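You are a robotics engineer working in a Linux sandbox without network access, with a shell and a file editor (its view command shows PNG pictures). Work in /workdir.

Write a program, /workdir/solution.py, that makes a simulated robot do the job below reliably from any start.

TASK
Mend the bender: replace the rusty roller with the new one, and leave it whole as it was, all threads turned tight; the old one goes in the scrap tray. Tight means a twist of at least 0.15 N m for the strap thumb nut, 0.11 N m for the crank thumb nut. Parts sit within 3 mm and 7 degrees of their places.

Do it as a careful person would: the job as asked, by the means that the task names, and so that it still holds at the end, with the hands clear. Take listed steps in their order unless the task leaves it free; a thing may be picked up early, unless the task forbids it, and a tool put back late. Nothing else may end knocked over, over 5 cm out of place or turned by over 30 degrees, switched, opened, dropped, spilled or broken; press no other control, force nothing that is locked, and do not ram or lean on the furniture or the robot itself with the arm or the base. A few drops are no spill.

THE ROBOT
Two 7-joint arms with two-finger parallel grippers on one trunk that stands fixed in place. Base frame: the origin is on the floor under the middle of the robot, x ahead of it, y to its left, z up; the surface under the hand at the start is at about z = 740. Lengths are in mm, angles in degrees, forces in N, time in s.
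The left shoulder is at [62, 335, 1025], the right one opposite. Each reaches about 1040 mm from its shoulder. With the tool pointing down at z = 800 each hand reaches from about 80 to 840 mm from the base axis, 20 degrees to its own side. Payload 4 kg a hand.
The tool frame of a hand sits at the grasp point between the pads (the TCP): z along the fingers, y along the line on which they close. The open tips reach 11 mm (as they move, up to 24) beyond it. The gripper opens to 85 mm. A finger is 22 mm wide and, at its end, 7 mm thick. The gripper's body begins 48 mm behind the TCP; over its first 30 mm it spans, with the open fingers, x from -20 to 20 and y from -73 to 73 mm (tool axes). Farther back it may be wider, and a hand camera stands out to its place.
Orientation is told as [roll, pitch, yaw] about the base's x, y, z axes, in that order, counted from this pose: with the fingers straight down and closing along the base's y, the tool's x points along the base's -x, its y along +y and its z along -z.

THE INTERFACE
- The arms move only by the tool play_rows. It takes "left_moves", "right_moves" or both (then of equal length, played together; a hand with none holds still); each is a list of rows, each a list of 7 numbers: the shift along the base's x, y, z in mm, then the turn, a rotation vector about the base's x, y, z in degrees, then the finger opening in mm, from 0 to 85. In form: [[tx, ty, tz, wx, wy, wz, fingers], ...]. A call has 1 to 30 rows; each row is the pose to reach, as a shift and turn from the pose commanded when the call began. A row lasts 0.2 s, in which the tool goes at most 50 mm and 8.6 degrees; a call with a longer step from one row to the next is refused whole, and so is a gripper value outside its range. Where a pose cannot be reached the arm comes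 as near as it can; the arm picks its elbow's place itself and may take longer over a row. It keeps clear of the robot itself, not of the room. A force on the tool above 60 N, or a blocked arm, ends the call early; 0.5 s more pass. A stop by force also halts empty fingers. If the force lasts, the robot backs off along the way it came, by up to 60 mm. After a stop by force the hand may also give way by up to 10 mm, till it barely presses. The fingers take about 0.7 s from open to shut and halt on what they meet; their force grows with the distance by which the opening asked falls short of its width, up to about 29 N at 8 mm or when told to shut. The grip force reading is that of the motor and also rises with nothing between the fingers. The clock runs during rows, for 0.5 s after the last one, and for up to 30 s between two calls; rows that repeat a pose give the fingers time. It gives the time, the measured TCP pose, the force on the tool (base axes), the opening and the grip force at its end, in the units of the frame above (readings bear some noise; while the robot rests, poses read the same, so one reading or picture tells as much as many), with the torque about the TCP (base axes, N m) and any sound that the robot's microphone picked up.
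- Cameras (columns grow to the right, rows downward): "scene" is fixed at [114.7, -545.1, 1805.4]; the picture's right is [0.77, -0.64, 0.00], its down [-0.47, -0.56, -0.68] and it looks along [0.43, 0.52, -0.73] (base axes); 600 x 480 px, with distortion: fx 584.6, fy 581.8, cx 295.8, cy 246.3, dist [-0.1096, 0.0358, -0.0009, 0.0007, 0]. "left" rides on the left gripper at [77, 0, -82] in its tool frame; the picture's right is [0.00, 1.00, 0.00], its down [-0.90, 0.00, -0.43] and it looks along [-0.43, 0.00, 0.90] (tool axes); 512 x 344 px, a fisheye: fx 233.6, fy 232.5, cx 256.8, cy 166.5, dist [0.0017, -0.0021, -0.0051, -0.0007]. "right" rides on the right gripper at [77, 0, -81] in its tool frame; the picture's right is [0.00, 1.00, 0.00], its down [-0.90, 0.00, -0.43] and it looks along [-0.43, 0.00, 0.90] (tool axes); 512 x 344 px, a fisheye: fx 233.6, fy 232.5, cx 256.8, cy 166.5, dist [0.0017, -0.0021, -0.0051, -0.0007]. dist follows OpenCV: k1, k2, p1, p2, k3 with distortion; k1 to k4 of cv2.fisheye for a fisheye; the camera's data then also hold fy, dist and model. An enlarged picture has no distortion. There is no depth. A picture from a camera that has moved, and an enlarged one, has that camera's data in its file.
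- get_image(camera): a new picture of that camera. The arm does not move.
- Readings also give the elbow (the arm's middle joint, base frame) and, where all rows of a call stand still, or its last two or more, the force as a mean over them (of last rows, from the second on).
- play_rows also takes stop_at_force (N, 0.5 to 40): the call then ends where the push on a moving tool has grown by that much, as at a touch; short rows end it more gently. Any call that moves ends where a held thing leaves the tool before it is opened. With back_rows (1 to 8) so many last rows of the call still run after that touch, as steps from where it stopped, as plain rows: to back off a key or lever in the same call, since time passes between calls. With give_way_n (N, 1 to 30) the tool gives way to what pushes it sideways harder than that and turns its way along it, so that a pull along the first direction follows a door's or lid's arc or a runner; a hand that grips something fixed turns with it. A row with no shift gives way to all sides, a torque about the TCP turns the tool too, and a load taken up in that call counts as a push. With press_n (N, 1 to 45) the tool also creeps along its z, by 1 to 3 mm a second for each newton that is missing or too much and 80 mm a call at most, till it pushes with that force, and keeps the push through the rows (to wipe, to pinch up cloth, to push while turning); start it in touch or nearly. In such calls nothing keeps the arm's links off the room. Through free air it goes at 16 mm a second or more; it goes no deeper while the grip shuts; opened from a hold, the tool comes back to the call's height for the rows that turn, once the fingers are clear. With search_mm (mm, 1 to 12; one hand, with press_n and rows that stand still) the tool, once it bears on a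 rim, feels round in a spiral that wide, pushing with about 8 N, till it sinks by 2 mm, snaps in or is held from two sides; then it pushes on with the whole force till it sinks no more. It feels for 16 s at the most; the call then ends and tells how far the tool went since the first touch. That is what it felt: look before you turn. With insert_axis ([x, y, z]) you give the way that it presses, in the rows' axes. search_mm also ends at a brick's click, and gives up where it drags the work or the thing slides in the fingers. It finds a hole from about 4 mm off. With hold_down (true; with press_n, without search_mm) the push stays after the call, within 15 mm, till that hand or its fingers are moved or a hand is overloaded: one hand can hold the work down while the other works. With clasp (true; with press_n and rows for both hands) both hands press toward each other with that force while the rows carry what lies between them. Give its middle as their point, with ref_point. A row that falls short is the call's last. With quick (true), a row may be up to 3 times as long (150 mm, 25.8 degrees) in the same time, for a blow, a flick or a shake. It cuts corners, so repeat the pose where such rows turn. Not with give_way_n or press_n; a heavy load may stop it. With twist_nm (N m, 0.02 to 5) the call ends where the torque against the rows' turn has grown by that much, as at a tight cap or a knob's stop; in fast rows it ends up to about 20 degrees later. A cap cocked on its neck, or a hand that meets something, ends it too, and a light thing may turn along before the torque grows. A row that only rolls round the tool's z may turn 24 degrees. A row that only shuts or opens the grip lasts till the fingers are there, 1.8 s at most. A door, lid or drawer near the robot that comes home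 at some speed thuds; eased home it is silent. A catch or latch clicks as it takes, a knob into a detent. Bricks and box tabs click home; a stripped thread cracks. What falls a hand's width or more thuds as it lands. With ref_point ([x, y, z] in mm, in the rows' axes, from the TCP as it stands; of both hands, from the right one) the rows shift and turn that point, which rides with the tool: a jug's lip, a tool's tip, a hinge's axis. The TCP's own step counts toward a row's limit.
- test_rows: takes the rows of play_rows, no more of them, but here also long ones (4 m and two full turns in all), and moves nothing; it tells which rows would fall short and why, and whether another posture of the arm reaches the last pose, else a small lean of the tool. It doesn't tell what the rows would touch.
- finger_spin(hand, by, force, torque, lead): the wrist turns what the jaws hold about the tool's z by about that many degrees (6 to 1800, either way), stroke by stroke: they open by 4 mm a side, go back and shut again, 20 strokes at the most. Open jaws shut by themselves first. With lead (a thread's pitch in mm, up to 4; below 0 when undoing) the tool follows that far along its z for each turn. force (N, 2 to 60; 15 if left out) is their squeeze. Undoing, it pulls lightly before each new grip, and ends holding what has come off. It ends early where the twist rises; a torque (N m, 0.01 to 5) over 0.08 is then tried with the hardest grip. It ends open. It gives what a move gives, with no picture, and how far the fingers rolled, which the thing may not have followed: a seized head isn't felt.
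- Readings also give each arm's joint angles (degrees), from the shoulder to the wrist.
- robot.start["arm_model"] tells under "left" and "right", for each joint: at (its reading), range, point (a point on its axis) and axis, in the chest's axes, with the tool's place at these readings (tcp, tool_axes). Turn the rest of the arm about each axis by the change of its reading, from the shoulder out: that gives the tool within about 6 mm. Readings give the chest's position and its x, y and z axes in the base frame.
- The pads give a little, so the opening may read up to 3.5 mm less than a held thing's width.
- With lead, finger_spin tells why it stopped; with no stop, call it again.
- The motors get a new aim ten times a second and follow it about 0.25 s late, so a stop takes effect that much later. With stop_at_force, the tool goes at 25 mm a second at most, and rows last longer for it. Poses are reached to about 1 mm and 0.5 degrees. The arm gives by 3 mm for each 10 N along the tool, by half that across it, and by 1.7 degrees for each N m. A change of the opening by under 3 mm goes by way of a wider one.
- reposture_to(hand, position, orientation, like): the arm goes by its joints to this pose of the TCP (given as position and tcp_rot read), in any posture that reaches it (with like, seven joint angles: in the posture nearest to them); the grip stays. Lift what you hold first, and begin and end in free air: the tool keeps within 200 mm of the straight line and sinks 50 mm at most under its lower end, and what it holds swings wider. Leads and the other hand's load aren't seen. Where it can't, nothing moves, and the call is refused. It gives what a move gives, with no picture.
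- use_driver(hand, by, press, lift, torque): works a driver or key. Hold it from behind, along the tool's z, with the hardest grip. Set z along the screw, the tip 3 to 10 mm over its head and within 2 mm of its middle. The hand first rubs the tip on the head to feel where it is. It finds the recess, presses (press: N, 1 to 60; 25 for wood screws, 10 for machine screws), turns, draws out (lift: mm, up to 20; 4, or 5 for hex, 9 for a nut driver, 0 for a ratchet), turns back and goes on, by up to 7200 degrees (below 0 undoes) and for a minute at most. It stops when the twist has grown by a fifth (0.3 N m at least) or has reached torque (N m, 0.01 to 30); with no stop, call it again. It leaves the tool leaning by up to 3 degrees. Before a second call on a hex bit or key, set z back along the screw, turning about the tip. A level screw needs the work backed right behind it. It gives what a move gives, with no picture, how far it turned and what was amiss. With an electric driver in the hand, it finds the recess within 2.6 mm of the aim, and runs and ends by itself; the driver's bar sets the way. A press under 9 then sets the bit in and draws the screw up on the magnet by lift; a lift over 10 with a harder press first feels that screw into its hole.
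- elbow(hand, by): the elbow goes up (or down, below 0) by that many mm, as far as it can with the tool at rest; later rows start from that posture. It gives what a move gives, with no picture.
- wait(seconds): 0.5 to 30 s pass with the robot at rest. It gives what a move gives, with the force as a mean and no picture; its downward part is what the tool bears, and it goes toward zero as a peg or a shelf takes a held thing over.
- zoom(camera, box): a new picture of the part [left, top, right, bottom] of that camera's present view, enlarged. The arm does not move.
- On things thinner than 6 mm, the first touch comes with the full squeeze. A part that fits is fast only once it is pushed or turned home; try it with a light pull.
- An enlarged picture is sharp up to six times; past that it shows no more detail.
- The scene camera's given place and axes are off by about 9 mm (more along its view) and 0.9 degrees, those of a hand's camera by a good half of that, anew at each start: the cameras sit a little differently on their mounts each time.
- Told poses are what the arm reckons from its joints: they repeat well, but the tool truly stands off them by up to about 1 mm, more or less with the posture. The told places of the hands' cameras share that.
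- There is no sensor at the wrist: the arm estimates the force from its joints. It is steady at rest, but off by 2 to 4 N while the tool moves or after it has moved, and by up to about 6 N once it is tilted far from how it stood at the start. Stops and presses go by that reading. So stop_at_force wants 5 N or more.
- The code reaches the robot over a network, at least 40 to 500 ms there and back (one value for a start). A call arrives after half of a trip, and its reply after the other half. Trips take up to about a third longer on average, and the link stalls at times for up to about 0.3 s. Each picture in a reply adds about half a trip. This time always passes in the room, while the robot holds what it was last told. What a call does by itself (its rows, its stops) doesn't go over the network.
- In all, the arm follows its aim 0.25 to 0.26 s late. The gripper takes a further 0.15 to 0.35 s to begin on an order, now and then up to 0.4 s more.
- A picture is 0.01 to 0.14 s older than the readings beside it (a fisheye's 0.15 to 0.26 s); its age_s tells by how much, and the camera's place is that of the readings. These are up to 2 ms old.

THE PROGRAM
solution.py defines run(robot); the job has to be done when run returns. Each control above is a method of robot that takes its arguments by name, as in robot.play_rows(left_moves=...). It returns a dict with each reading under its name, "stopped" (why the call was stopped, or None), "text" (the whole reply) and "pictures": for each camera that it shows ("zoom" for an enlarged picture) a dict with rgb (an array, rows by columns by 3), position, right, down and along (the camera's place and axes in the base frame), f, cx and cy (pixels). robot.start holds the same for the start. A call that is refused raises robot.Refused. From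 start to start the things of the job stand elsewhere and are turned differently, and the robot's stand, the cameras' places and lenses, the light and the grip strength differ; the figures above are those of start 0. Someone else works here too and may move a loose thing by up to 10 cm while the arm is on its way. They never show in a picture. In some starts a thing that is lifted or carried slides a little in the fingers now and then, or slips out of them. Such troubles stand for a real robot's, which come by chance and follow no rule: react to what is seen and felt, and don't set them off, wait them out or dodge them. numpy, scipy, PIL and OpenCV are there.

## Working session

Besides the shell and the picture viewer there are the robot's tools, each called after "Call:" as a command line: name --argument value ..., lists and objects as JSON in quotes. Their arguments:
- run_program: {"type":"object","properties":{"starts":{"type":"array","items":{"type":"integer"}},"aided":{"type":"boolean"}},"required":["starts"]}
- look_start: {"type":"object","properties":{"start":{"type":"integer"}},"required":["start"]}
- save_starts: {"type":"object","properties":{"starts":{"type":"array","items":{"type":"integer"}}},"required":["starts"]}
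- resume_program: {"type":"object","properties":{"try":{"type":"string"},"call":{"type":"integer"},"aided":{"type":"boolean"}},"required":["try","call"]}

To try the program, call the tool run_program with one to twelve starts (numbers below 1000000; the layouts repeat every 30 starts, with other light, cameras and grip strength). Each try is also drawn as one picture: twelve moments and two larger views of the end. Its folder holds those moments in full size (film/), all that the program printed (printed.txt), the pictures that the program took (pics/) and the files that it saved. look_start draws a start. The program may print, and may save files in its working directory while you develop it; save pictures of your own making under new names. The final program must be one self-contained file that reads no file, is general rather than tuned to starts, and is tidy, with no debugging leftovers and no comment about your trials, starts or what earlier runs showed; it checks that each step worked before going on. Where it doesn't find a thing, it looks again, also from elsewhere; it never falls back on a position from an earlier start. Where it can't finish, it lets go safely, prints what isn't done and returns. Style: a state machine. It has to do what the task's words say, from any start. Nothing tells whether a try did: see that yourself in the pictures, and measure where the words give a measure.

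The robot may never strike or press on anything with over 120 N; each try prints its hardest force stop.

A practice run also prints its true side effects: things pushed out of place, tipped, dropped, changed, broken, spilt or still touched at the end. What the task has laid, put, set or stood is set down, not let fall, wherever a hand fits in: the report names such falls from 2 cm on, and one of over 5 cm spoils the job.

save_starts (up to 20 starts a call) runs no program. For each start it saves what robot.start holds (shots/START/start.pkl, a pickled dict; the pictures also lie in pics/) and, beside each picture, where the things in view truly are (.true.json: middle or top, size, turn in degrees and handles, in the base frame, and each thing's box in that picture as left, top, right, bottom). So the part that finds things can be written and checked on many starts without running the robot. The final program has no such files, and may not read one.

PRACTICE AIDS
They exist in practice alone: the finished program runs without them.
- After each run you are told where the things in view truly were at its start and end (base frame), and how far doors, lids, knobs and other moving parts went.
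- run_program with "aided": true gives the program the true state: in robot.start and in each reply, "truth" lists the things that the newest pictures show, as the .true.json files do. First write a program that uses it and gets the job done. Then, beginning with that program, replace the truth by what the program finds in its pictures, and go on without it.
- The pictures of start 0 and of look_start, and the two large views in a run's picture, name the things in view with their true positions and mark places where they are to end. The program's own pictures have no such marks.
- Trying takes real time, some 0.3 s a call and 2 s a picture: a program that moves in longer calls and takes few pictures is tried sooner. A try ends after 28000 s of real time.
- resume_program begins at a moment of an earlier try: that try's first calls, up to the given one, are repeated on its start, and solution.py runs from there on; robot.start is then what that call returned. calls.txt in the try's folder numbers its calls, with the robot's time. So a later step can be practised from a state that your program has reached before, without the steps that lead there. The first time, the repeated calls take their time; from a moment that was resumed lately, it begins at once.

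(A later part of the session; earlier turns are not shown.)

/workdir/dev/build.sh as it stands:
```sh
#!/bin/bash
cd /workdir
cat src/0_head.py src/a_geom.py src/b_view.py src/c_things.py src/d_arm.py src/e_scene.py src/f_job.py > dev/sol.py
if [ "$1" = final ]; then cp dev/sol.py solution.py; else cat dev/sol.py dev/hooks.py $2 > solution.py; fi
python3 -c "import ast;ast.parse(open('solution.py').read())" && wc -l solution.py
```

```bash
cd /workdir && cat src/e_scene.py
```

```text
# ---------------------------------------------------------------- the bench

FRONT, BACK, WALL = 210, 100, 385   # from the spindle to the bench's front edge, the things behind, the left wall
SLOPE = 0.65                        # how far the things behind lean back for each mm of height
LOOKOUTS = (-40, 30), (-20, 200), (-20, -170), (-130, 150), (-130, -120)


class Scene:
    """What is known of the things on the bench, the looking that finds it out, and the ways among them."""

    def __init__(self, arm):
        self.arm = arm
        self.bender, self.tray = Thing("bender", FRAME, ON_BENDER), Thing("scrap tray", TRAY)
        self.old = Thing("rusty roller", RUSTY_ROLLER, ON_BENDER, shift(z=32), 110)
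        self.new = Thing("new roller", BRASS_ROLLER, LOOSE, shift(z=32), 110)
        self.crank = Thing("crank", CRANK, ON_BENDER, shift(z=84) @ turn("z", 180), 110)
        self.strap = Thing("top strap", STRAP, ON_BENDER, shift(z=54) @ turn("z", 90), 110)
        self.upper = [
            self.strap,
            Thing("right strap thumb nut", BLACK_NUT, ON_BENDER, shift(0, -58, 62), 72, pitch=1.0, tight=0.15),
            Thing("left strap thumb nut", BLACK_NUT, ON_BENDER, shift(0, 58, 62), 72, pitch=1.0, tight=0.15),
            self.crank,
            Thing("crank thumb nut", RED_NUT, ON_BENDER, shift(z=98), 110, pitch=1.25, tight=0.11)]
        self.parts = [self.old, self.new, *self.upper]
        self.things = [self.bender, self.tray, *self.parts]
        self.held, self.grip = None, np.eye(4)
        self.overview = self.earlier = None
        self.failures = []

    def seat(self, part):
        return self.bender.pose @ part.seat

    def set_bender(self, pose):
        self.bender.pose = pose
        for part in (self.old, *self.upper):
            part.pose = self.seat(part)

    def is_open(self):
        """Whether the taking apart is over."""
        return self.old.where != ON_BENDER

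    def standing(self, but=None):
        return [t for t in self.things if t.pose is not None and t.where != LOST and t not in (but, self.held)]

    def others(self, but=None):
        return [(t.shape.solids, t.pose) for t in self.standing(but)]

    def cloud(self, but=None):
        return np.vstack([apply(t.pose, t.shape.points) for t in self.standing(but)])

    # ---- ways

    def effort(self, hand, opening, cloud):
        """How awkward a pose of the hand is; infinite where it is out of reach or touches something."""
        arm, (x, y) = self.arm, self.bender.pose[:2, 3]
        roll, bend, twist, elbow = arm.posture(hand)
        if not (abs(roll) < 70 and 12 < bend < 105 and elbow - 1.7 * twist + 0.5 * abs(roll) < y + WALL - 85
                and all(-90 < angle < 215 - 0.8 * tilt_of(hand) for angle in (twist, arm.twist(hand)))):
            return math.inf
        body, local = apply(hand, corners(HAND_BODY)), apply(np.linalg.inv(hand), cloud)
        behind = max(x + BACK, hand[0, 3] + 30) + SLOPE * (body[:, 2] - BENCH) - body[:, 0]
        gap = min(behind.min(), (y + WALL - body[:, 1]).min(), (body[:, 2] - BENCH).min(),
                  *(box.distance(local) for box in finger_boxes(opening) + HAND_BODY))
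        if gap < 1.0:
            return math.inf
        failed = sum(apart(hand, T) < 50 and np.linalg.norm(row(hand, T, 0)[3:]) < 25 for T in self.failures)
        return max(twist, -2.5 * twist) / 150 + abs(roll) / 40 + tilt_of(hand) / 8 + 25 / gap + 2 * failed

    def easiest(self, hands, opening, but=None):
        """The least awkward of the hand's poses, with its effort."""
        cloud = self.cloud(but)
        return min(((self.effort(hand, opening, cloud), hand) for hand in hands), key=lambda entry: entry[0])

    def travel(self, target, opening=None):
        """Goes to target, no higher on the way than the hand and its load need to clear all things."""
        arm, cloud = self.arm, self.cloud()
        arm.aim = arm.pose
        boxes = finger_boxes(arm.width if self.held else max(arm.width, opening or 0)) + HAND_BODY
        if self.held:
            load = apply(self.grip, self.held.shape.points)
            boxes.append(Box(load.min(0), load.max(0)))

        def clear_height(T):
            T = raised(T, max(0, BENCH + 58 - apply(T, corners(boxes))[:, 2].min()))
            while any(box.distance(apply(np.linalg.inv(T), cloud)) < 10 for box in boxes):
                T = raised(T, 4)
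            return T[2, 3]

        way = [arm.pose, *arm.path(arm.pose, target, step=22)]
        heights = maximum_filter1d([clear_height(T) for T in way], 3)
        way = [raised(T, height - T[2, 3]) for T, height in zip(way, heights)]
        if opening is not None and not np.allclose(way[0], arm.pose):
            arm.go(way[0])
        arm.go(*way, target, opening=opening, step=25 if self.held else 45)
        if np.abs(row(target, arm.pose, 0)).max() > 6:
            raise Trouble("the arm fell short")

    def holds(self, part):
        """Ways to grip a part where it lies: (effort, hand)."""
        shape, fallen = part.shape, tilt_of(part.pose) > 10
        contacts = [part.pose @ contact for contact in shape.contacts]
        contacts = [T for T in contacts if abs(T[2, 1]) < 0.5] or contacts
        leans = (0, 10, 20, 30, -15) + (40, LEAN[1], -25, LEAN[0]) * fallen
        for contact, lean in itertools.product(contacts if fallen else contacts[:1], leans):
            room = contact[2, 3] - shape.lowest(part.pose) - 1.3
            sin, cos = abs(math.sin(math.radians(lean))), math.cos(math.radians(lean))
            corner = np.clip((room - 2.5 * cos) / (sin + 1e-6), 5, 11)
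            depth = min(shape.depth, (room - corner * sin) / cos)
            back = turn("y", lean) @ shift(np.sign(lean) * (corner - 11), 0, TIP - depth)
            for yaws in gripping_sides(shape, contact):
                effort, hand = self.easiest([shift(*contact[:3, 3]) @ turn("z", yaw) @ back for yaw in yaws],
                                            shape.width + PLAY, but=part)
                if effort < math.inf and depth > 0:
                    yield effort + (11 - corner) / 3, hand

    def dragging(self, part):
        """The hand's pose with its shut fingers on a part's top, and the way along which the part gains most room."""
        points, others = apply(part.pose, part.shape.points), cKDTree(self.cloud(part))
        top = shift(*points[points[:, 2] > points[:, 2].max() - 2].mean(0))
        edge = points[:, 0].min() - (self.bender.pose[0, 3] - FRONT) - 20

        def room(way):
            return sum(min(25, edge + k * way[0], others.query(points + k * way)[0].min()) for k in (0.15, 0.4, 0.7, 1))

        hands = [self.arm.facing(top, twist, lean) @ shift(z=TIP) for twist, lean in grid(range(0, 180, 30), (0, 15))]
        effort, hand = self.easiest(hands, 0, but=part)
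        if effort == math.inf:
            raise Trouble(f"the hand cannot get at the {part.name}")
        return hand, shift(*max((40 * turn("z", yaw)[:3, 0] for yaw in range(0, 360, 15)), key=room))

    def hands_for(self, shape, pose, grip, twists=range(-60, 181, 30)):
        """The poses of the hand that bring a shape, held in grip, to pose or to one that looks the same."""
        hand = pose @ np.linalg.inv(grip)
        if shape.period:
            angles = np.arange(0, 360, shape.period)
        else:
            angles = np.array(twists) - self.arm.twist(hand)
        return [moved(pose, [0, 0, 0, 0, 0, angle]) @ np.linalg.inv(grip) for angle in angles]

    def seating(self, part, grip):
        """The hand's pose that puts a part on its seat, or a nut on the start of its thread: (effort, hand)."""
        seat = raised(self.seat(part), TURNS * part.pitch)
        if part is self.crank:
            seat = seat @ turn("z", CRANK_DRAG)
        if tilt_of(grip) > (9 if part.pitch else 36):
            return math.inf, None
        if part.pitch:
            return 0.0, self.hands_for(part.shape, seat, grip, [TWIST[1]])[0]
        hands = [seat @ np.linalg.inv(grip)] if part.shape.period else self.hands_for(part.shape, seat, grip)
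        return self.easiest(hands, part.shape.width + PLAY, but=part)

    def scrapping(self, grip):
        """The hand's pose that sets the rusty roller down in the tray: (effort, hand)."""
        shape, toward = self.old.shape, self.arm.shoulder[:2] - self.tray.pose[:2, 3]
        rest, options = righted(shape, grip, LEAN if tilt_of(grip) < 36 else (0, 0)), []
        for nearer in (0, 15):
            spot = shift(*(self.tray.pose[:2, 3] + nearer * toward / np.linalg.norm(toward)), BENCH + 4)
            effort, hand = self.easiest(self.hands_for(shape, spot @ rest, grip), 30, but=self.old)
            options.append((effort + nearer / 20, hand))
        return min(options, key=lambda entry: entry[0])

    def bare_spot(self, shape, grip, leans, taken):
        """The hand's pose that sets a shape down near the bender, away from the points taken: (effort, hand)."""
        x, y = self.bender.pose[:2, 3]
        things, options = cKDTree(taken[:, :2]), []
        clutter = np.linalg.norm(self.overview.edge_field(4.0), axis=2)
        rest, leaning = righted(shape, grip, leans), tilt_of(grip) > 25
        yaws = range(0, 360, 30) if leaning else {0: [0], 180: [0, 90], 360: [180, 210, 240]}[shape.period]
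        for dx, dy, yaw in grid(range(-165, 61, 15), range(-240, 271, 15), yaws):
            pose = shift(x + dx, y + dy, BENCH) @ turn("z", yaw) @ rest
            points = apply(pose, shape.points)
            room = things.query(points[::3, :2])[0].min()
            border = min(points[:, 0].min() - x + FRONT, x + BACK - points[:, 0].max(),
                         y + WALL - 60 - points[:, 1].max())
            if room > 16 and border > 22 and not self.over_tray(pose):
                busy = sample(clutter, self.overview.project(apply(pose, shape.outside))).mean()
                cost = math.hypot(dx, dy) / 70 + (50 + 50 * leaning) / (room - 12) + 70 / (border - 12) + 5 * busy
                options.append((cost + max(0, x - 70 - points[:, 0].min()) / 25, pose))
        best = math.inf, None
        for cost, pose in sorted(options, key=lambda entry: entry[0]):
            if cost + 1.5 + tilt_of(rest @ np.linalg.inv(grip)) / 8 < best[0]:
                hands = [pose @ np.linalg.inv(grip)] if leaning else self.hands_for(shape, pose, grip, (0, 45, 90, 180))
                effort, hand = self.easiest(hands, shape.width + PLAY)
                if tilt_of(rest) > 25 and effort < math.inf:
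                    effort += self.regrip_cost(hand, shape)
                best = min(best, (cost + effort, hand), key=lambda entry: entry[0])
        return best

    def regrip_cost(self, hand, shape):
        """What it costs where the hand cannot lean the other way over a part, as it must to raise the part further."""
        tips, lean = hand @ shift(z=-TIP), lean_of(hand)
        others = [tips @ turn("y", sum(LEAN) - 2 * lean), moved(tips, [0, 0, 0, 0, 0, 180])]
        return 8 * (self.easiest([T @ shift(z=TIP + 3) for T in others], shape.width + PLAY)[0] == math.inf)

    def parking(self, leans):
        """Where the hand sets its load down, leaving room for the long strap while that is yet to come off."""
        taken = self.cloud()
        if self.strap.where == ON_BENDER and not self.is_open():
            grip = shift(z=STRAP.depth - TIP) @ np.linalg.inv(STRAP.contacts[0])
            effort, hand = self.bare_spot(STRAP, grip, leans, taken)
            if effort < math.inf:
                taken = np.vstack([taken, apply(hand @ grip, STRAP.points)])
        return self.bare_spot(self.held.shape, self.grip, leans, taken)

    def over_tray(self, pose):
        tray = self.tray.pose
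        return tray is not None and np.abs(apply(np.linalg.inv(tray), pose[:3, 3])[:2]).max() < 50

    def over_pin(self, part, pose):
        return part.seat is not None and apart(pose, self.seat(part)) < 12

    def is_astray(self, part):
        """Whether a loose part lies otherwise than upright on the bare bench."""
        T = part.pose
        return part.where == LOOSE and (tilt_of(T) > 10 or T[2, 3] > BENCH + 8 or self.over_tray(T))

    def ground(self, places, but=None):
        """The points of the bench at these places, or of the flat things on it."""
        spots = np.c_[places, np.full(len(places), BENCH)]
        flats = (self.tray, [TRAY_FLOOR]), (self.bender, FRAME_STEPS), (self.strap, STRAP.solids[:1])
        for thing, solids in flats:
            if thing in self.standing(but) and tilt_of(thing.pose) < 5:
                local = apply(np.linalg.inv(thing.pose), spots) * (1, 1, 0)
                for solid in solids:
                    spots[solid.hides(local, np.array([0, 0, 1e6])), 2] = thing.pose[2, 3] + solid.fill(99)[:, 2].max()
        return spots

    # ---- looking

    def view(self, thing=None, pose=None, margin=10):
        """A picture from where the hand is: all of it, or an enlargement of a thing at pose."""
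        arm = self.arm
        in_hand = [(finger_boxes(arm.width, 1.0), arm.pose)]
        if self.held:
            in_hand.append((self.held.shape.solids, arm.pose @ self.grip))
        if thing is None:
            return View(arm.picture(), arm.pose, arm.mount, in_hand)
        points = apply(pose, thing.shape.points)
        return View(arm.picture(np.vstack([points + margin * way for way in (*np.eye(3), *-np.eye(3))])),
                    arm.pose, arm.mount, in_hand)

    def look_from(self, x, y):
        """Takes the overview from high above a place."""
        arm, place = self.arm, shift(x, y, BENCH + 325)
        while np.linalg.norm(apply(arm.facing(place, lean=12), (0, 0, WRIST)) - arm.shoulder) > REACH[1]:
            place = shift(x=-10) @ place
        hand, clear = arm.facing(place, lean=12), raised(arm.aim, max(0, BENCH + 230 - arm.pose[2, 3]))
        arm.go(clear, hand if self.overview else clear)
        arm.straighten(hand)
        arm.go(opening=85)
        self.earlier, self.overview = self.overview, self.view()

    def refine(self, thing, guess, views, half, rise=0):
        """A thing's pose within half of guess and up to rise above it, with the share of its outline that is met."""
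        shape, others = thing.shape, self.others(thing)
        turns, droop = bool(shape.period) or abs(guess[2, 2]) < 0.9, 2 * (shape is CRANK and len(views) > 1)
        motions = grid(span(half, 1.5), span(half, 1.5), np.arange(rise + 1), [0], [0], span(12 * turns, 2.5))
        marks = sum(rate_poses(view, shape.solids, guess, motions, 2.0, others) for view in views)
        start = moved(guess, motions[marks.argmax()])
        return fit_pose(views, shape.solids, start, [half / 3, half / 3, 4 * bool(rise), droop, droop, 4 * turns],
                        np.maximum(FINE, shape.slack), others)

    def has_room(self, thing, pose):
        """Whether a pose of a thing is not merely the outline of another one."""
        return np.median(cKDTree(self.cloud(thing)).query(apply(pose, thing.shape.points))[0]) > 3.6

    def note(self, thing, pose, met):
        """Takes a pose that fits the pictures for a thing's own; tells whether it did."""
        found = met > good_fit(pose) and self.has_room(thing, pose)
        if found:
            thing.pose = pose
            if thing is self.strap:
                thing.shape = STRAP_ON_EDGE if abs(pose[2, 1]) > 0.85 else STRAP
        return found

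    def above_back(self, hand):
        """The open hand, raised as far as it must be to clear whatever leans behind the bender."""
        x, _, z = apply(hand, corners(finger_boxes(85) + HAND_BODY)).T
        return raised(hand, max(0, *((x - self.bender.pose[0, 3] - BACK) / SLOPE + BENCH - z)))

    def go_and_view(self, thing, pose, twists, stand, margin):
        """A picture around pose from the easiest of some sides, with the hand at stand; None if out of reach."""
        middle = shift(*thing.shape.middle(pose))
        effort, hand = self.easiest([self.above_back(self.arm.facing(middle, twist, lean) @ stand)
                                     for twist in twists for lean in (0, 12, 25, -12)], 85)
        if effort == math.inf:
            return None
        self.travel(hand)
        return self.view(thing, pose, margin)

    def look_closely(self, thing):
        """Looks whether a thing is about where it was, and notes just where."""
        view = self.go_and_view(thing, thing.pose, (0, 45, 90), shift(37, 0, 138), 14)
        return bool(view) and self.note(thing, *self.refine(thing, thing.pose, [view], 15))

    def crank_turn(self):
        """How far the crank is turned from its seat, as seen from over its arm, where the arm's sides do not show."""
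        seat = self.seat(self.crank)
        self.travel(raised(seat, 158) @ shift(67))
        pose, met = self.refine(self.crank, seat, [self.view(self.crank, seat, 14)], 1.5, rise=1)
        if met < GOOD_FIT - 0.15:
            raise Trouble("the crank could not be made out")
        return wrap(yaw_of(pose) - yaw_of(seat))

    def best_pose(self, thing, views, rests, spots):
        """The pose of a thing, turned anyhow in one of the rests on one of the spots, that fits the views best.

        Gives it with the share of its outline that is met.
        """
        shape, others, place = thing.shape, self.others(thing), shift(*np.median(spots, 0))
        offsets, starts, fits = np.c_[spots - place[:3, 3], 0 * spots], [], [(0.0, place, 0.0)]

        def rate(T, motions, reach):
            return sum(rate_poses(view, shape.solids, T, motions, reach) for view in views)

        for rest in rests:
            poses = shape.turned(rest)
            marks = np.array([rate(place @ T, offsets, 3.0 if shape.period else 2.0) for T in poses])
            for _ in range(5):
                which, where = np.unravel_index(marks.argmax(), marks.shape)
                marks[which, np.linalg.norm(spots - spots[where], axis=1) < 7] = -np.inf
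                starts.append(shift(*spots[where]) @ poses[which])
        for T in [T for T in starts if self.has_room(thing, T)]:
            turns = bool(shape.period) or abs(T[2, 2]) < 0.99
            motions = level_motions(4.5, 1.5, span(8 * turns, 2))
            T = moved(T, motions[rate(T, motions, 1.5).argmax()])
            for sigma, handicap in (([2, 2, 0, 0, 0, 4 * turns], 0.45), ([3, 3, 3, 6, 6, 6 * turns], 0.57)):
                pose, met = fit_pose(views, shape.solids, T, sigma, np.maximum((3,) + FINE, shape.slack), others)
                colour = np.mean([colour_mark(view, shape, pose[None]) for view in views])
                fits.append((shown(views, shape, pose, others) * (met + 0.15 * colour - handicap), pose, met))
        return max(fits, key=lambda entry: entry[0])[1:]

    def make_out(self, thing, guess, rests, spots):
        """Looks at guess from two sides, whether a thing lies there in one of the rests on one of the spots."""
        views = [self.go_and_view(thing, guess, twists, shift(z=135), 25) for twists in ((-30, 0, 30), (110, 170))]
        views = [view for view in views if view]
        if not views:
            return False
        shape, (pose, met) = thing.shape, self.best_pose(thing, views, rests, spots)
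        hidden = shown(views, shape, pose, self.others(thing)) < 0.4 * shown(views, shape, pose)
        colourless = max(colour_mark(view, shape, pose[None])[0] for view in views) < 0.25
        return not hidden and self.note(thing, pose, met - 0.25 * (len(views) < 2) - 0.1 * colourless)

    def find_on_pin(self, part):
        seat, period = self.seat(part), part.shape.period
        spots = seat[:3, 3] + grid(span(6, 2), span(6, 2), np.arange(0, part.pin - part.seat[2, 3] + 2, 2))
        if not self.make_out(part, raised(seat, 10), [np.eye(4)], spots):
            return False
        askew = period and abs(wrap(yaw_of(part.pose) - yaw_of(seat), period)) > 10
        part.where = JAMMED if not part.pitch and (askew or part.pose[2, 3] > seat[2, 3] + 3) else ON_BENDER
        return True

    def find_near(self, thing, guess):
        shape = thing.shape
        spots = self.ground(shape.middle(guess)[:2] + grid(span(24, 2), span(24, 2)), thing)
        if not self.make_out(thing, raised(guess, np.median(spots[:, 2]) - shape.lowest(guess)), shape.rests, spots):
            return False
        thing.where, thing.checked = LOOSE, False
        return True

    def seems_there(self, thing):
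        """Whether the overview shows a thing about where it was."""
        if thing.pose is None:
            return False
        motions = level_motions(6, 2)
        edges = rate_poses(self.overview, thing.shape.solids, thing.pose, motions, 3.0, self.others(thing))
        pose = moved(thing.pose, motions[edges.argmax()])
        return edges.max() * colour_mark(self.overview, thing.shape, pose[None])[0] > 0.2

    def is_unmoved(self, thing):
        return thing.pose is not None and not thing.doubted and self.look_closely(thing)

    def guesses(self, thing):
        """Poses worth a close look for a thing: where the bench has changed, where it was, what the lookouts show."""
        x, y = self.bender.pose[:2, 3]
        spots = self.ground(grid(x + np.arange(8 - FRONT, 280, 3), y + np.arange(-420, WALL, 3)), thing)
        if thing.pose is not None:
            for colour in (thing.shape.colour, -thing.shape.colour):
                changed = changed_spots(self.overview, self.earlier, spots, colour)
                changed = changed[np.argsort(np.linalg.norm(changed - thing.pose[:3, 3], axis=1))[:2000]]
                if len(changed):
                    yield self.best_pose(thing, [self.overview], thing.shape.rests, changed)[0]
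                yield thing.pose
        spots = spots[cKDTree(self.cloud(thing)).query(spots + (0, 0, 10))[0] > 8][::3]
        for dx, dy in LOOKOUTS:
            self.look_from(x + dx, y + dy)
            found = likely_poses(self.overview, thing.shape, spots, self.others(thing))
            yield from [pose for mark, pose in found if mark > 0.15][:3]

    def search(self, thing):
        """Finds a thing anew; tells whether it did."""
        if thing.pose is not None and self.over_pin(thing, thing.pose) and self.find_on_pin(thing):
            return True
        tried = []
        for guess in self.guesses(thing):
            middle = thing.shape.middle(guess)[:2]
            if all(np.linalg.norm(middle - other) > 15 for other in tried):
                if self.find_near(thing, guess):
                    return True
                tried.append(middle)
        return thing.seat is not None and self.find_on_pin(thing)

    def measure_grip(self):
        """Looks how the load now lies in the fingers; tells whether it could be made out."""
        arm, shape = self.arm, self.held.shape
        points = apply(arm.pose @ self.grip, shape.points)
        picture = arm.picture(np.vstack([points + (0, 0, 5), points - (0, 0, 5)]))
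        view = View(picture, np.eye(4), arm.mount, [(finger_boxes(arm.width, 1.0), np.eye(4))])
        ray = (self.grip @ shape.contacts[0])[:3, 3] - view.eye
        ray = ray * (1, 0, 1) / np.linalg.norm(ray)
        slides = grid(span(9, 0.6), span(10, 2))
        grip, met = fit_pose([view], shape.solids, self.grip, [1.5, 0.5, 0, 0, 0, 0.5], FINE[1:])
        fits = [(met + 0.06, grip)]
        for depth in (0, -2.5, 2.5, -5, 5, 8):
            motions = np.c_[depth * ray + slides[:, :1] * np.cross(ray, (0, 1, 0)), slides[:, 1:] * (0, 1, 0)]
            marks = rate_poses(view, shape.solids, self.grip, motions, 1.0) - 0.012 * np.abs(slides[:, 1])
            grip, met = fit_pose([view], shape.solids, moved(self.grip, motions[marks.argmax()]),
                                 [3, 0.5, 3, 0.5, 4 if shape.period else 1, 0.5], FINE[1:])
            fits.append((met - 0.005 * np.linalg.norm(row(self.grip, grip, 0)), grip))
        met, grip = max(fits, key=lambda entry: entry[0])
        if met > GOOD_FIT:
            self.grip = grip
        return met > GOOD_FIT


def gripping_sides(shape, contact):
    """The hand's yaws for closing on a contact, in groups within which the part lies alike in the fingers."""
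    if shape.period:
        return [[heading(contact[:, 1]) + side] for side in (-90, 90)]
    if abs(contact[2, 2]) > 0.99:
        return [range(0, 360, 15)]
    return [[heading(contact[:, 2]) + side] for side in (0, 180)]


def between_pads(shape, grip):
    """A part's pose in the hand once the pads have pushed it to their middle and square to them."""
    contact = max(shape.contacts, key=lambda c: abs((grip @ c)[1, 1]))
    T = grip @ contact
    pitch, flip = math.degrees(math.atan2(T[0, 2], T[2, 2])), 180 * (shape.period > 0 and T[1, 1] < 0)
    return shift(T[0, 3], 0, T[2, 3]) @ turn("y", pitch) @ turn("z", flip) @ np.linalg.inv(contact)


def righted(shape, grip, leans=LEAN):
    """How a part that is held in grip comes down on the origin, as near to upright as the hand can lean."""
    hand = shape.landing @ np.linalg.inv(grip)
    pose = shape.grounded(hand @ turn("y", np.clip(lean_of(hand), *leans) - lean_of(hand)) @ grip)
    tips = apply(pose @ np.linalg.inv(grip), corners(finger_boxes(shape.width)))[:, 2].min()
    return raised(pose, max(0, -tips))
```

```bash
cd /workdir && cat src/f_job.py; cat dev/hooks.py; cat dev/x6.py
```

```text
# ---------------------------------------------------------------- the job

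STROKE = TWIST[1] - TWIST[0]
PATIENCE = 7        # mishaps with one thing after which the job is given up


class Job:
    """The state machine: each state is a method that gives the next one, or None at the end."""

    def __init__(self, robot):
        self.robot, self.arm = robot, Arm(robot)
        self.scene = Scene(self.arm)
        self.part = self.scene.bender

    # ---- finding the work

    def begin(self):
        park_right_arm(self.robot)
        return self.find_bender

    def find_bender(self):
        scene = self.scene
        spots = grid(np.arange(300, 800, 8), np.arange(-150, 450, 8), [BENCH])
        for x, y in ((500, 180), (600, 100), (420, 250), (480, -50))[scene.bender.mishaps % 4:]:
            scene.look_from(x, y)
            for mark, pose in likely_poses(scene.overview, FRAME, spots)[:1]:
                if mark > 0.12:
                    scene.set_bender(pose)
                    return self.calibrate
        raise Trouble("the bender is not to be seen")

    def calibrate(self):
        """Sees the bender from four sides, which gives both its place and the camera's place on the hand."""
        scene, arm, views = self.scene, self.arm, []
        for twist, aside, height in ((-40, 60, 200), (-40, 0, 170), (140, 0, 170), (140, 60, 200)):
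            scene.travel(arm.facing(raised(scene.bender.pose, height), twist) @ shift(aside))
            views.append(scene.view(scene.bender, scene.bender.pose, 0))
        marks = [scene.bender] + [part for part in scene.upper if part is not scene.crank]
        motions, rows, shifts = level_motions(21, 1.5), [0.15 * np.eye(3, 5)], [np.zeros(3)]
        for view in views:
            rating = sum(rate_poses(view, t.shape.solids, t.pose, motions, 2.0, scene.others(t)) for t in marks)
            ray = raised(scene.bender.pose, 70)[:3, 3] - view.eye
            across = np.eye(3) - np.outer(ray, ray) / (ray @ ray)
            rows.append(across @ np.c_[-view.pose[:3, :3], np.eye(3, 2)])
            shifts.append(across @ motions[rating.argmax(), :3])
        rough = np.linalg.lstsq(np.vstack(rows), np.concatenate(shifts), rcond=None)[0]
        mount, bender = arm.mount @ shift(*rough[:3]), shift(*rough[3:]) @ scene.bender.pose

        def place(q):
            scene.set_bender(bender @ shift(*q[6:8]) @ turn("z", q[8]))
            for view in views:
                view.pose = view.hand @ mount @ small_motion(q)
            return [(view, t.shape.solids, t.pose, scene.others(t) + view.in_hand) for view in views for t in marks]

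        q, met = fit_edges(place, [8, 8, 8, 1, 1, 1, 10, 10, 5], (4, 3) + FINE)
        place(q)
        if met < GOOD_FIT - 0.1:
            raise Trouble("the bender could not be made out")
        arm.mount = mount @ small_motion(q)
        scene.crank.seat = scene.crank.seat @ turn("z", scene.crank_turn())
        scene.crank.pose = scene.seat(scene.crank)
        scene.bender.checked = True
        return self.survey

    def survey(self):
        """Makes sure where the loose things are; one that the bender's parts may still hide can wait."""
        scene = self.scene
        scene.look_from(*(scene.bender.pose[:2, 3] + LOOKOUTS[0]))
        for thing in [t for t in scene.things[1:] if t.doubted or (t.where == LOOSE and not scene.seems_there(t))]:
            self.part = thing
            thing.doubted = not (scene.is_unmoved(thing) or scene.search(thing))
            if thing.doubted and thing in scene.upper and thing.where in (LOOSE, LOST) and not scene.is_open():
                thing.where = LOST
            elif thing.doubted:
                thing.mishaps += 2
                raise Trouble(f"the {thing.name} is not to be seen")
        return self.plan

    def due(self):
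        """The part to work on: down to the rusty roller, then up from the new one; None when all is done."""
        scene = self.scene
        if not scene.is_open():
            return next(p for p in (*scene.upper[::-1], scene.old) if p.where in (ON_BENDER, JAMMED))
        return next((p for p in scene.parts if not p.checked), None)

    def plan(self):
        """Chooses the next step; a part that has fallen over or on the bender is put right first."""
        scene = self.scene
        if any(thing.mishaps >= PATIENCE or thing.takes >= 2 * PATIENCE for thing in scene.things):
            return self.give_up
        due = self.due()
        astray = [p for p in scene.parts[1:] if scene.is_astray(p) and (any(scene.holds(p)) or due.mishaps > 1)]
        self.part = part = astray[0] if astray else due
        if part is None:
            self.part = scene.crank
            return self.check_crank
        if part is scene.old and scene.over_tray(part.pose) and (part.mishaps > 1 or not any(scene.holds(part))):
            return self.check_scrap
        if part.where == ON_BENDER and scene.is_open():
            return self.tighten if part.pitch else self.check_seat
        return self.unscrew if part.pitch and part.where != LOOSE else self.take

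    # ---- taking and setting down

    def destination(self, grip):
        """The state that brings the part, held in grip, to its end or nearer to it, and how awkward that is."""
        scene, part = self.scene, self.part
        if part is scene.old:
            state, effort = self.scrap, scene.scrapping(grip)[0]
        elif scene.is_open() and part is self.due():
            state, effort = self.put_on, scene.seating(part, grip)[0]
        else:
            state, effort = self.park, math.inf
        if effort < math.inf:
            return state, effort
        rest = righted(part.shape, grip)
        return self.park, 30 + tilt_of(rest) / 2 + tilt_of(rest @ np.linalg.inv(grip)) / 8

    def take(self):
        scene, part, shape = self.scene, self.part, self.part.shape
        part.takes += 1
        if not scene.look_closely(part):
            raise Trouble(f"the {part.name} is not where it was")
        options = [(effort + self.destination(between_pads(shape, np.linalg.inv(hand) @ part.pose))[1], hand)
                   for effort, hand in scene.holds(part)]
        if not options and part.where == LOOSE:
            return self.drag
        if not options:
            raise Trouble(f"the hand cannot get at the {part.name}")
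        hand = min(options, key=lambda entry: entry[0])[1]
        scene.travel(raised(hand, 36), shape.width + PLAY)
        pose, met = scene.refine(part, part.pose, [scene.view(part, part.pose)], 6)
        if met < good_fit(pose) - 0.1 or apart(pose, part.pose) > 3:
            raise Trouble(f"the {part.name} is not where it was")
        self.close_on(hand)
        self.take_up()
        return self.lift

    def drag(self):
        """Draws a part that the fingers cannot get round away from its neighbours."""
        arm, (hand, way) = self.arm, self.scene.dragging(self.part)
        self.scene.travel(raised(hand, 25), 0)
        arm.feel(raised(hand, -8), 5)
        arm.play(arm.path(arm.aim, way @ arm.aim, step=5), press_n=5)
        self.part.pose, self.part.doubted = way @ self.part.pose, True
        arm.go(raised(arm.aim, 30))
        return self.survey

    def close_on(self, hand):
        arm, part = self.arm, self.part
        arm.home_in(raised(hand, 18))
        if arm.feel(hand, 8) and arm.pose[2, 3] > hand[2, 3] + 2.5:
            raise Trouble(f"the fingers met something above the {part.name}")
        arm.set_fingers(0)
        if abs(arm.width - part.shape.width) > 4.5:
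            raise Trouble(f"the fingers missed the {part.name}")

    def take_up(self):
        scene, part = self.scene, self.part
        scene.held, scene.grip = part, between_pads(part.shape, np.linalg.inv(self.arm.pose) @ part.pose)

    def has_load(self):
        return self.arm.width > self.scene.held.shape.width - 5

    def check_load(self):
        if not self.has_load():
            raise Trouble(f"the {self.part.name} slipped out of the fingers")

    def lift(self):
        """Draws the part off its pin, or up from the bench."""
        scene, arm, part = self.scene, self.arm, self.part
        top = arm.aim[2, 3] + (50 if scene.is_astray(part) else 15)
        if scene.over_pin(part, part.pose):
            top = arm.aim[2, 3] + BENCH + part.pin + 8 - part.pose[2, 3]
        for _ in range(4):
            stuck = arm.feel(raised(arm.aim, top - arm.aim[2, 3]), 14)
            self.check_load()
            if not stuck:
                part.where = IN_HAND
                return self.destination(scene.grip)[0]
        self.let_go(part.where)
        raise Trouble(f"the {part.name} is stuck")

    def let_go(self, where):
        scene, arm = self.scene, self.arm
        part, scene.held = scene.held, None
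        part.pose, part.where = arm.pose @ scene.grip, where
        arm.set_fingers(arm.width + 14)

    def set_down(self, hand, where):
        """Lowers the load till it rests, and lets go."""
        arm, scene = self.arm, self.scene
        self.check_load()
        arm.go(raised(hand, 14))
        for force in (5, 8):
            touched = arm.feel(raised(hand, -7), force)
            self.check_load()
            if touched and arm.pose[2, 3] < hand[2, 3] + 9:
                self.let_go(where)
                self.part.pose = hand @ scene.grip
                arm.go(raised(arm.aim, 40))
                return
        raise Trouble(f"the {self.part.name} did not come to rest")

    def park(self):
        """Sets the load down on the bare bench, as near to upright as it can; after mishaps the hand leans less."""
        for share in (1, 0.6, 0)[self.part.mishaps // 4:]:
            effort, hand = self.scene.parking(share * np.array(LEAN))
            if effort < math.inf:
                break
        else:
            raise Trouble(f"there is no room to put the {self.part.name} down")
        self.scene.travel(raised(hand, 30))
        self.set_down(hand, LOOSE)
        self.part.doubted = tilt_of(self.scene.grip) > 25 or tilt_of(self.part.pose) > 8
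        return self.survey

    def scrap(self):
        """Sets the rusty roller down in the tray."""
        scene, tray = self.scene, self.scene.tray
        if not scene.look_closely(tray):
            raise Trouble("the scrap tray is not where it was")
        effort, hand = scene.scrapping(scene.grip)
        if effort == math.inf:
            raise Trouble("the hand cannot get at the scrap tray")
        scene.travel(raised(hand, 55))
        pose, met = scene.refine(tray, tray.pose, [scene.view(tray, tray.pose)], 9)
        if met < GOOD_FIT - 0.1 or apart(pose, tray.pose) > 6:
            raise Trouble("the scrap tray is not where it was")
        self.set_down(hand, IN_TRAY)
        return self.check_scrap

    def check_scrap(self):
        scene, old = self.scene, self.scene.old
        old.checked = ((scene.look_closely(old) or scene.find_near(old, old.pose))
                       and scene.look_closely(scene.tray) and scene.over_tray(old.pose))
        old.where = IN_TRAY if old.checked else LOOSE
        if not old.checked:
            raise Trouble("the rusty roller is not in the tray")
        return self.survey

    # ---- building up

    def put_on(self):
        """Brings the part over its pin and down on its seat, or a nut to the start of its thread."""
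        scene, arm, part = self.scene, self.arm, self.part
        entry = part.pin - part.seat[2, 3] - TURNS * part.pitch
        scene.travel(raised(scene.seating(part, scene.grip)[1], entry + 22))
        self.check_load()
        if not scene.measure_grip():
            raise Trouble(f"the {part.name} lies oddly in the fingers")
        effort, hand = scene.seating(part, scene.grip)
        if effort == math.inf:
            raise Trouble(f"the {part.name} has turned in the fingers")
        arm.go(raised(hand, entry + 18))
        arm.home_in(raised(hand, entry + 5))
        if not self.push_home(hand):
            arm.feel_for_hole()
            self.check_load()
            if part.pitch:
                hand = shift(*(arm.pose[:2, 3] - hand[:2, 3])) @ hand
                arm.go(raised(arm.aim, 18))
                arm.home_in(raised(hand, entry + 5))
            if not self.push_home(hand):
                raise Trouble(f"the {part.name} does not go on")
        if part.pitch:
            return self.start_thread
        self.let_go(ON_BENDER)
        return self.check_seat

    def push_home(self, hand):
        """Lowers the load straight down, a little harder where it catches; tells whether it came to hand's height."""
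        arm = self.arm
        for force in (6, 10):
            arm.feel(raised(arm.aim, hand[2, 3] - 5 - arm.aim[2, 3]), force)
            self.check_load()
            if arm.pose[2, 3] < hand[2, 3] + (1.8 if self.part.pitch else 4):
                return True
        return False

    def check_seat(self):
        """Looks whether the part is down on its seat."""
        scene, arm, part = self.scene, self.arm, self.part
        seat, views = scene.seat(part), []
        for twist in (0, 150, 75):
            scene.travel(arm.facing(raised(seat, 105), twist) @ shift(10), 85)
            views.append(scene.view(part, seat))
            pose, met = scene.refine(part, seat, views, 1.5, rise=16)
            if met > GOOD_FIT - 0.1 and pose[2, 3] < seat[2, 3] + 1.5 + 0.5 * len(views):
                part.pose, part.checked = seat, True
                return self.survey
        if met < GOOD_FIT - 0.1:
            part.where, part.pose = LOOSE, seat
            raise Trouble(f"the {part.name} is not on the bender")
        part.where, part.pose = JAMMED, pose
        raise Trouble(f"the {part.name} is not down on its seat")

    # ---- threads

    def reach_nut(self, twist):
        hand = self.nut_hand(twist)
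        self.scene.travel(raised(hand, 36), self.part.shape.width + PLAY)
        self.close_on(hand)

    def nut_hand(self, twist):
        shape = self.part.shape
        return self.arm.facing(raised(self.part.pose @ shape.contacts[0], TIP - shape.depth), twist)

    def turns_left(self):
        return (self.part.pose[2, 3] - self.scene.seat(self.part)[2, 3]) / self.part.pitch

    def wind(self, turns):
        """Follows the nut's height for so many turns (above 0 undoes); gives by how much it changed."""
        nut, before = self.part, self.turns_left()
        after = np.clip(before + turns, 0, TURNS + 0.3)
        nut.pose = raised(self.scene.seat(nut), after * nut.pitch)
        return (after - before) * nut.pitch

    def comes_up(self):
        """Pulls lightly at what the fingers hold; where that is fast, the hand goes back."""
        arm = self.arm
        aim, height = arm.aim, arm.pose[2, 3]
        for pull, rise in ((6, 1.0), (12, 5.0)):
            arm.play([raised(aim, pull)])
            if arm.pose[2, 3] < height + rise:
                arm.play([aim])
                return False
        return True

    def unscrew(self):
        arm, nut = self.arm, self.part
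        self.reach_nut(TWIST[0])
        for _ in range(14):
            arm.roll(STROKE, self.wind(STROKE / 360), opening=0)
            height = arm.pose[2, 3]
            if self.turns_left() > TURNS - 0.3 and self.comes_up():
                nut.pose = raised(nut.pose, arm.pose[2, 3] - height)
                self.take_up()
                return self.lift
            arm.roll(-STROKE, opening=nut.shape.width + 10)
        raise Trouble(f"the {nut.name} does not come off")

    def start_thread(self):
        """Gives the nut its first stroke, about its own axis, and tries whether the thread has taken."""
        scene, arm, nut = self.scene, self.arm, self.part
        start, lead = arm.aim @ scene.grip, nut.pitch * 240 / 360
        arm.play([moved(start, [0, 0, -(lead + 1) * k, 0, 0, -240 * k]) @ np.linalg.inv(scene.grip)
                  for k in np.linspace(0, 1, 31)[1:]])
        self.check_load()
        if self.comes_up():
            raise Trouble(f"the {nut.name} did not take the thread")
        self.let_go(ON_BENDER)
        nut.pose = raised(scene.seat(nut), TURNS * nut.pitch - lead)
        return self.tighten

    def twist_borne(self, enough, opening):
        """Turns on at a nut in small steps, over one of its flats at most: gives the twist that it stood against."""
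        arm = self.arm
        slack, peak = arm.torque, -math.inf
        arm.set_fingers(0)
        for _ in range(13):
            arm.roll(-4)
            peak = max(peak, arm.torque)
            if peak > slack + enough + 0.1:
                break
        arm.set_fingers(opening)
        return peak - max(slack, arm.torque)

    def tighten(self):
        """Turns the nut down stroke by stroke till it stands against a twist well above the one asked for."""
        arm, nut = self.arm, self.part
        wide, enough, halted = nut.shape.width + 10, nut.tight + 0.15 / (1 + nut.mishaps), False
        self.reach_nut(TWIST[1])
        arm.set_fingers(wide)
        for _ in range(14):
            if (halted or self.turns_left() < 0.01) and self.twist_borne(enough, wide) > enough:
                nut.pose = self.scene.seat(nut)
                return self.check_seat
            angle = arm.twist(arm.aim) - TWIST[0]
            arm.roll(-angle, self.wind(-angle / 360), opening=0, twist_nm=0.35)
            halted = bool(arm.stopped)
            if halted:
                arm.set_fingers(wide)
                arm.go(self.nut_hand(arm.twist(arm.pose)))
            arm.roll(TWIST[1] - arm.twist(arm.aim), opening=wide)
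        raise Trouble(f"the {nut.name} does not come tight")

    # ---- finishing

    def check_crank(self):
        """Looks whether the crank points as it did."""
        error = self.scene.crank_turn()
        self.part.pose = self.scene.seat(self.part) @ turn("z", error)
        return self.inspect if abs(error) < 2.5 else self.turn_crank

    def turn_crank(self):
        """Turns the crank back to its place; its nut then has to be tried again."""
        scene, arm, crank = self.scene, self.arm, self.part
        crank.mishaps += 1
        _, hand = min(scene.holds(crank), key=lambda entry: entry[0], default=(0, None))
        if hand is None:
            raise Trouble("the hand cannot get at the crank")
        scene.travel(raised(hand, 36), crank.shape.width + PLAY)
        self.close_on(hand)
        self.take_up()
        arm.go(scene.seat(crank) @ np.linalg.inv(crank.pose) @ arm.aim)
        self.let_go(ON_BENDER)
        crank.pose, scene.upper[-1].checked = scene.seat(crank), False
        arm.go(raised(arm.aim, 40))
        return self.plan

    def inspect(self):
        scene, self.part = self.scene, self.scene.old
        self.check_scrap()
        scene.look_from(*(scene.bender.pose[:2, 3] + LOOKOUTS[0]))
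        print("The bender is mended.")
        return None

    # ---- mishaps

    def recover(self, trouble):
        print(f"Mishap: {trouble}.")
        self.part.mishaps += 1
        self.part.doubted = not self.part.checked
        self.scene.failures.append(self.arm.aim)
        return self.give_up if self.part.mishaps > PATIENCE + 2 else self.get_clear

    def get_clear(self):
        """Lifts the hand from whatever it was at, and chooses how to go on."""
        scene, arm = self.scene, self.arm
        arm.aim = arm.pose
        if scene.held and not self.has_load():
            self.let_go(LOOSE)
            if not scene.over_pin(self.part, self.part.pose):
                self.part.pose = raised(self.part.pose, BENCH - self.part.pose[2, 3])
        if not scene.held:
            arm.set_fingers(min(85, arm.width + 14))
        arm.feel(raised(arm.aim, np.clip(BENCH + 190 - arm.pose[2, 3], 0, 110)), 20)
        if scene.held:
            return self.park
        if self.part.mishaps >= PATIENCE:
            return self.give_up
        return self.survey if scene.bender.checked else self.find_bender

    def give_up(self):
        """Sets down what the hand holds, takes the hand away and tells what is left."""
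        scene, arm = self.scene, self.arm
        try:
            arm.aim = arm.pose
            for force in (6, 12) * bool(scene.held):
                arm.feel(raised(arm.aim, BENCH + TIP - arm.pose[2, 3]), force)
            arm.set_fingers(min(85, arm.width + 14))
            arm.feel(raised(arm.aim, BENCH + 260 - arm.pose[2, 3]), 20)
        except (Trouble, self.robot.Refused) as trouble:
            print(f"Mishap: {trouble}.")
        left = [p.name for p in scene.parts if not p.checked or p.mishaps >= PATIENCE]
        print(f"Not done: {', '.join(left)}.")
        return None


def run(robot):
    job = Job(robot)
    state = job.begin
    while state:
        try:
            state = state()
        except (Trouble, robot.Refused) as trouble:
            state = job.recover(trouble)


# ======== dev hooks
import pickle, time, traceback, builtins
LOG = []; CUR = {'truth': [], 't': 0, 'job': None, 'calls': 0, 'elbow': (0, '')}
_LOGF = open('log.txt', 'w')
def print(*a):
    builtins.print(*a, file=_LOGF); _LOGF.flush()
    if str(a[0]).startswith(('END', 'Trace', 'Not done')): builtins.print(*a)
NAMES = {'crank': 'bender crank', 'left strap thumb nut': 'strap thumb nut', 'right strap thumb nut': 'strap thumb nut', 'bender': 'guide roller'}
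def R1(v, n=1): return str(np.round(np.asarray(v, float), n).tolist()).replace(' ', '')
class Proxy:
    def __init__(s, r): s.r = r; s.start = r.start; s.Refused = r.Refused
    def __getattr__(s, n):
        f = getattr(s.r, n)
        def g(**k):
            o = f(**k); CUR['calls'] += 1
            if 't' in o: CUR['t'] = o['t']; CUR['o'] = {a: b for a, b in o.items() if a.startswith('left')}
            if 'left_elbow' in o: CUR['elbow'] = max(CUR['elbow'], (o['left_elbow'][1], f"c{CUR['calls']}"))
            if o.get('truth') and n in ('zoom', 'get_image'): CUR['truth'] = o['truth']
            if n in ('zoom', 'get_image'):
                p = dict(list(o['pictures'].values())[0]); p['rgb'] = cv2.imencode('.png', p['rgb'])[1]
                j = CUR['job']
                LOG.append(dict(pic=p, hand=j.arm.pose, mount=j.arm.mount, width=j.arm.width, truth=o.get('truth'), state=CUR.get('state'), part=j.part and j.part.name, t=CUR['t'], call=CUR['calls'], grip=j.scene.grip, held=j.scene.held and j.scene.held.name, poses={t.name: t.pose for t in j.scene.things}))
            extra = [l for l in o['text'].split('\n') if l and not l.startswith(('left', 'right', 'chest', 't:', 'stops so'))] if 't' in o else []
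            extra = [l for l in extra if not l.startswith('hardest press') and not ('stop_at_force' in k and 'as much as was asked' in l) and 'torque grew' not in l]
            if extra: print('      !', CUR['calls'], n, '; '.join(extra)[:200], 'at', o.get('left_position'))
            return o
        return g
def verr(thing, pose):
    ts = [t for t in CUR['truth'] if t['name'] == NAMES.get(thing.name, thing.name) and 'centre' in t]
    if not ts or thing.name == 'bender': return ''
    p = apply(pose, thing.shape.points); c = apply(pose, (thing.shape.points.min(0) + thing.shape.points.max(0)) / 2)
    if thing.name == 'crank': c = apply(pose, (29.5, 0, 20))
    t = min(ts, key=lambda t: np.linalg.norm(c - t['centre']))
    y = f" dyaw {wrap(yaw_of(pose) - t['yaw'], thing.shape.period):.1f}" if thing.shape.period else ''
    return f"err {R1(c - t['centre'])}{y} tilt {t['tilt']}"
def hook(cls, name):
    def deco(f):
        orig = getattr(cls, name)
        def g(self, *a, **k): return f(orig, self, *a, **k)
        g.__name__ = name; setattr(cls, name, g)
    return deco
@hook(Scene, 'refine')
def _(orig, s, thing, guess, view, half, rise=0, **k):
    pose, met = orig(s, thing, guess, view, half, rise, **k); LOG[-1].update(fit=(thing.name, guess, pose, met))
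    print(f'    see#{len(LOG)-1} {thing.name} met {met:.2f} at {R1(pose[:3,3])} yaw {yaw_of(pose):.1f} tilt {tilt_of(pose):.0f}', verr(thing, pose)); return pose, met
@hook(Scene, 'measure_grip')
def _(orig, s):
    g = s.grip; ok = orig(s); LOG[-1].update(fit=(s.held.name, s.arm.pose @ g, s.arm.pose @ s.grip, ok))
    print(f'    hand#{len(LOG)-1} {s.held.name} ok {ok} slid {R1(row(g, s.grip, 0)[:6])} yaw {yaw_of(s.arm.pose):.0f}', verr(s.held, s.arm.pose @ s.grip)); return ok
@hook(Scene, 'best_pose')
def _(orig, s, thing, views, rests, spots):
    pose, met = orig(s, thing, views, rests, spots)
    for e in LOG[-len(views):]: e.update(fit=(thing.name, pose, pose, met))
    print(f'    make#{len(LOG)-1} x{len(views)} {thing.name} met {met:.2f} at {R1(pose[:3,3])} tilt {tilt_of(pose):.0f}', verr(thing, pose)); return pose, met
@hook(Job, 'close_on')
def _(orig, s, hand):
    try: orig(s, hand)
    finally:
        if tilt_of(hand) > 5 or tilt_of(s.part.pose) > 8: print(f'    grip lean {math.degrees(math.atan2(-hand[2, 0], hand[2, 2])):.0f} width {s.arm.width} off {R1(row(hand, s.arm.pose, 0)[:6])} wj {R1(s.arm.posture(hand), 0)} j {R1(CUR["o"]["left_joint angles"], 0)} e {CUR["o"]["left_elbow"][1]}')
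@hook(Job, 'set_down')
def _(orig, s, hand, where):
    if tilt_of(hand) > 5 or tilt_of(s.scene.grip) > 8: print(f'    down lean {math.degrees(math.atan2(-hand[2, 0], hand[2, 2])):.0f} rest {tilt_of(hand @ s.scene.grip):.0f} off {R1(row(raised(hand, 30), s.arm.pose, 0)[:6])} wj {R1(s.arm.posture(hand), 0)} j {R1(CUR["o"]["left_joint angles"], 0)} e {CUR["o"]["left_elbow"][1]}')
    orig(s, hand, where)
@hook(Scene, 'search')
def _(orig, s, thing):
    print('    search', thing.name); return orig(s, thing)
@hook(Job, 'push_home')
def _(orig, s, hand):
    ok = orig(s, hand); print(f'    push {ok} off {R1(s.arm.pose[:3,3] - hand[:3,3])} F {CUR["o"]["left_ft_force"]}'); return ok
@hook(Job, 'twist_borne')
def _(orig, s, *a):
    v = orig(s, *a); print(f'    twist {v:.2f} left {s.turns_left():.2f}')
    if s.part.name == 'crank thumb nut': peek(s, 'after test')
    return v
def peek(job, label):
    if not job.robot.start.get('truth'): return
    o = job.robot.r.get_image(camera='left'); CUR['calls'] += 1
    print('    peek', label, [(t['name'][:8], t['yaw'], t['tilt'], t['centre'][2]) for t in o['truth'] if 'crank' in t['name']])
@hook(Job, 'wind')
def _(orig, s, turns):
    if turns < 0 and s.part.name == 'crank thumb nut' and (s.turns_left() < 1.5 or s.turns_left() > 5): peek(s, f'left {s.turns_left():.2f}')
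    return orig(s, turns)
@hook(Job, 'comes_up')
def _(orig, s):
    z = s.arm.pose[2, 3]; play = s.arm.play; got = []
    def spy(*a, **k):
        play(*a, **k); got.append((round(s.arm.pose[2, 3] - z, 1), CUR['o']['left_ft_force'][2]))
    s.arm.play = spy
    try: ok = orig(s)
    finally: del s.arm.play
    print(f'    pull {ok} rise/F {got[0][0]} {got[0][1]}'); return ok
@hook(Arm, 'feel_for_hole')
def _(orig, s):
    a = s.pose; orig(s); print('    spiral', R1(s.pose[:3, 3] - a[:3, 3]))
_likely = likely_poses
def likely_poses(view, shape, spots, *a, **k):
    f = _likely(view, shape, spots, *a, **k); print(f'    likely#{len(LOG)-1}', [(round(float(m), 2), R1(p[:3, 3], 0), round(tilt_of(p))) for m, p in f[:3]]); return f
def make_job(robot): job = Job(robot); return job, job.begin
def run(robot):
    robot = Proxy(robot); job, state = make_job(robot); CUR['job'] = job; mishaps = 0
    try:
        while state:
            CUR['state'] = state.__name__
            if state.__name__ != 'plan': print(f"{CUR['t']:.0f}s c{CUR['calls']} {state.__name__} {job.part and job.part.name}")
            try:
                name = state.__name__; state = state()
                if name == 'calibrate': print('    bender', R1(job.scene.bender.pose[:3, 3]), round(yaw_of(job.scene.bender.pose), 2), 'mount', R1(job.arm.mount[:3, 3]), verr(job.scene.upper[-1], job.scene.upper[-1].pose))
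            except (Trouble, robot.Refused) as trouble:
                mishaps += 1; state = job.recover(trouble)
    except Exception:
        print(traceback.format_exc())
    finally:
        print('END t', CUR['t'], 'calls', CUR['calls'], 'mishaps', mishaps, 'elbow', CUR.get('elbow'), 'cpu', round(time.process_time()))
        pickle.dump(LOG, open('log.pkl', 'wb'))
RNG = None; DROPPED = set()
@hook(Scene, 'travel')
def _(orig, s, target, opening=None):
    global RNG
    arm = s.arm; part = s.held
    if RNG is None: RNG = np.random.default_rng(int(abs(arm.robot.start['left_position'][0] * 10)) + SEED)
    key = part and (part.name, s.old.where == ON_BENDER)
    if not part or key in DROPPED or tilt_of(s.grip) > 31: return orig(s, target, opening)
    DROPPED.add(key)
    if RNG.random() > (P_OFF if key[1] or part in (s.old, s.new) else P_ON): return orig(s, target, opening)
    got = []; arm.go = lambda *c, **k: got.extend(c)
    try: orig(s, target, opening)
    except Trouble: pass
    del arm.go
    poses = [arm.aim]
    for c in got[:-1]:
        if not np.allclose(c, poses[-1], atol=1e-3): poses += arm.path(poses[-1], c, 25)
    poses = (poses[1:] + poses[-1:] * 3)[:30]
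    k = int(RNG.integers(0, len(poses) - 3)); w = arm.width + 9; want = apart(poses[min(k + 2, len(poses) - 1)], s.bender.pose); poses = poses[:k + 4]
    arm.send([row(arm.aim, T, 0 if i < k else w) for i, T in enumerate(poses)], poses[-1])
    arm.set_fingers(0)
    print('DROP', part.name, round(want))
    raise Trouble('dropped on purpose')
SEED, P_OFF, P_ON = 2, 0.33, 0.33
@hook(Job, 'survey')
def _(orig, s):
    if CUR['t'] > 2700 or sum(p.where == LOST for p in s.scene.parts) > 1: return None
    return orig(s)
```

```bash
cd /workdir && dev/build.sh && awk 'length>120' src/*.py
```

```text
1748 solution.py
```

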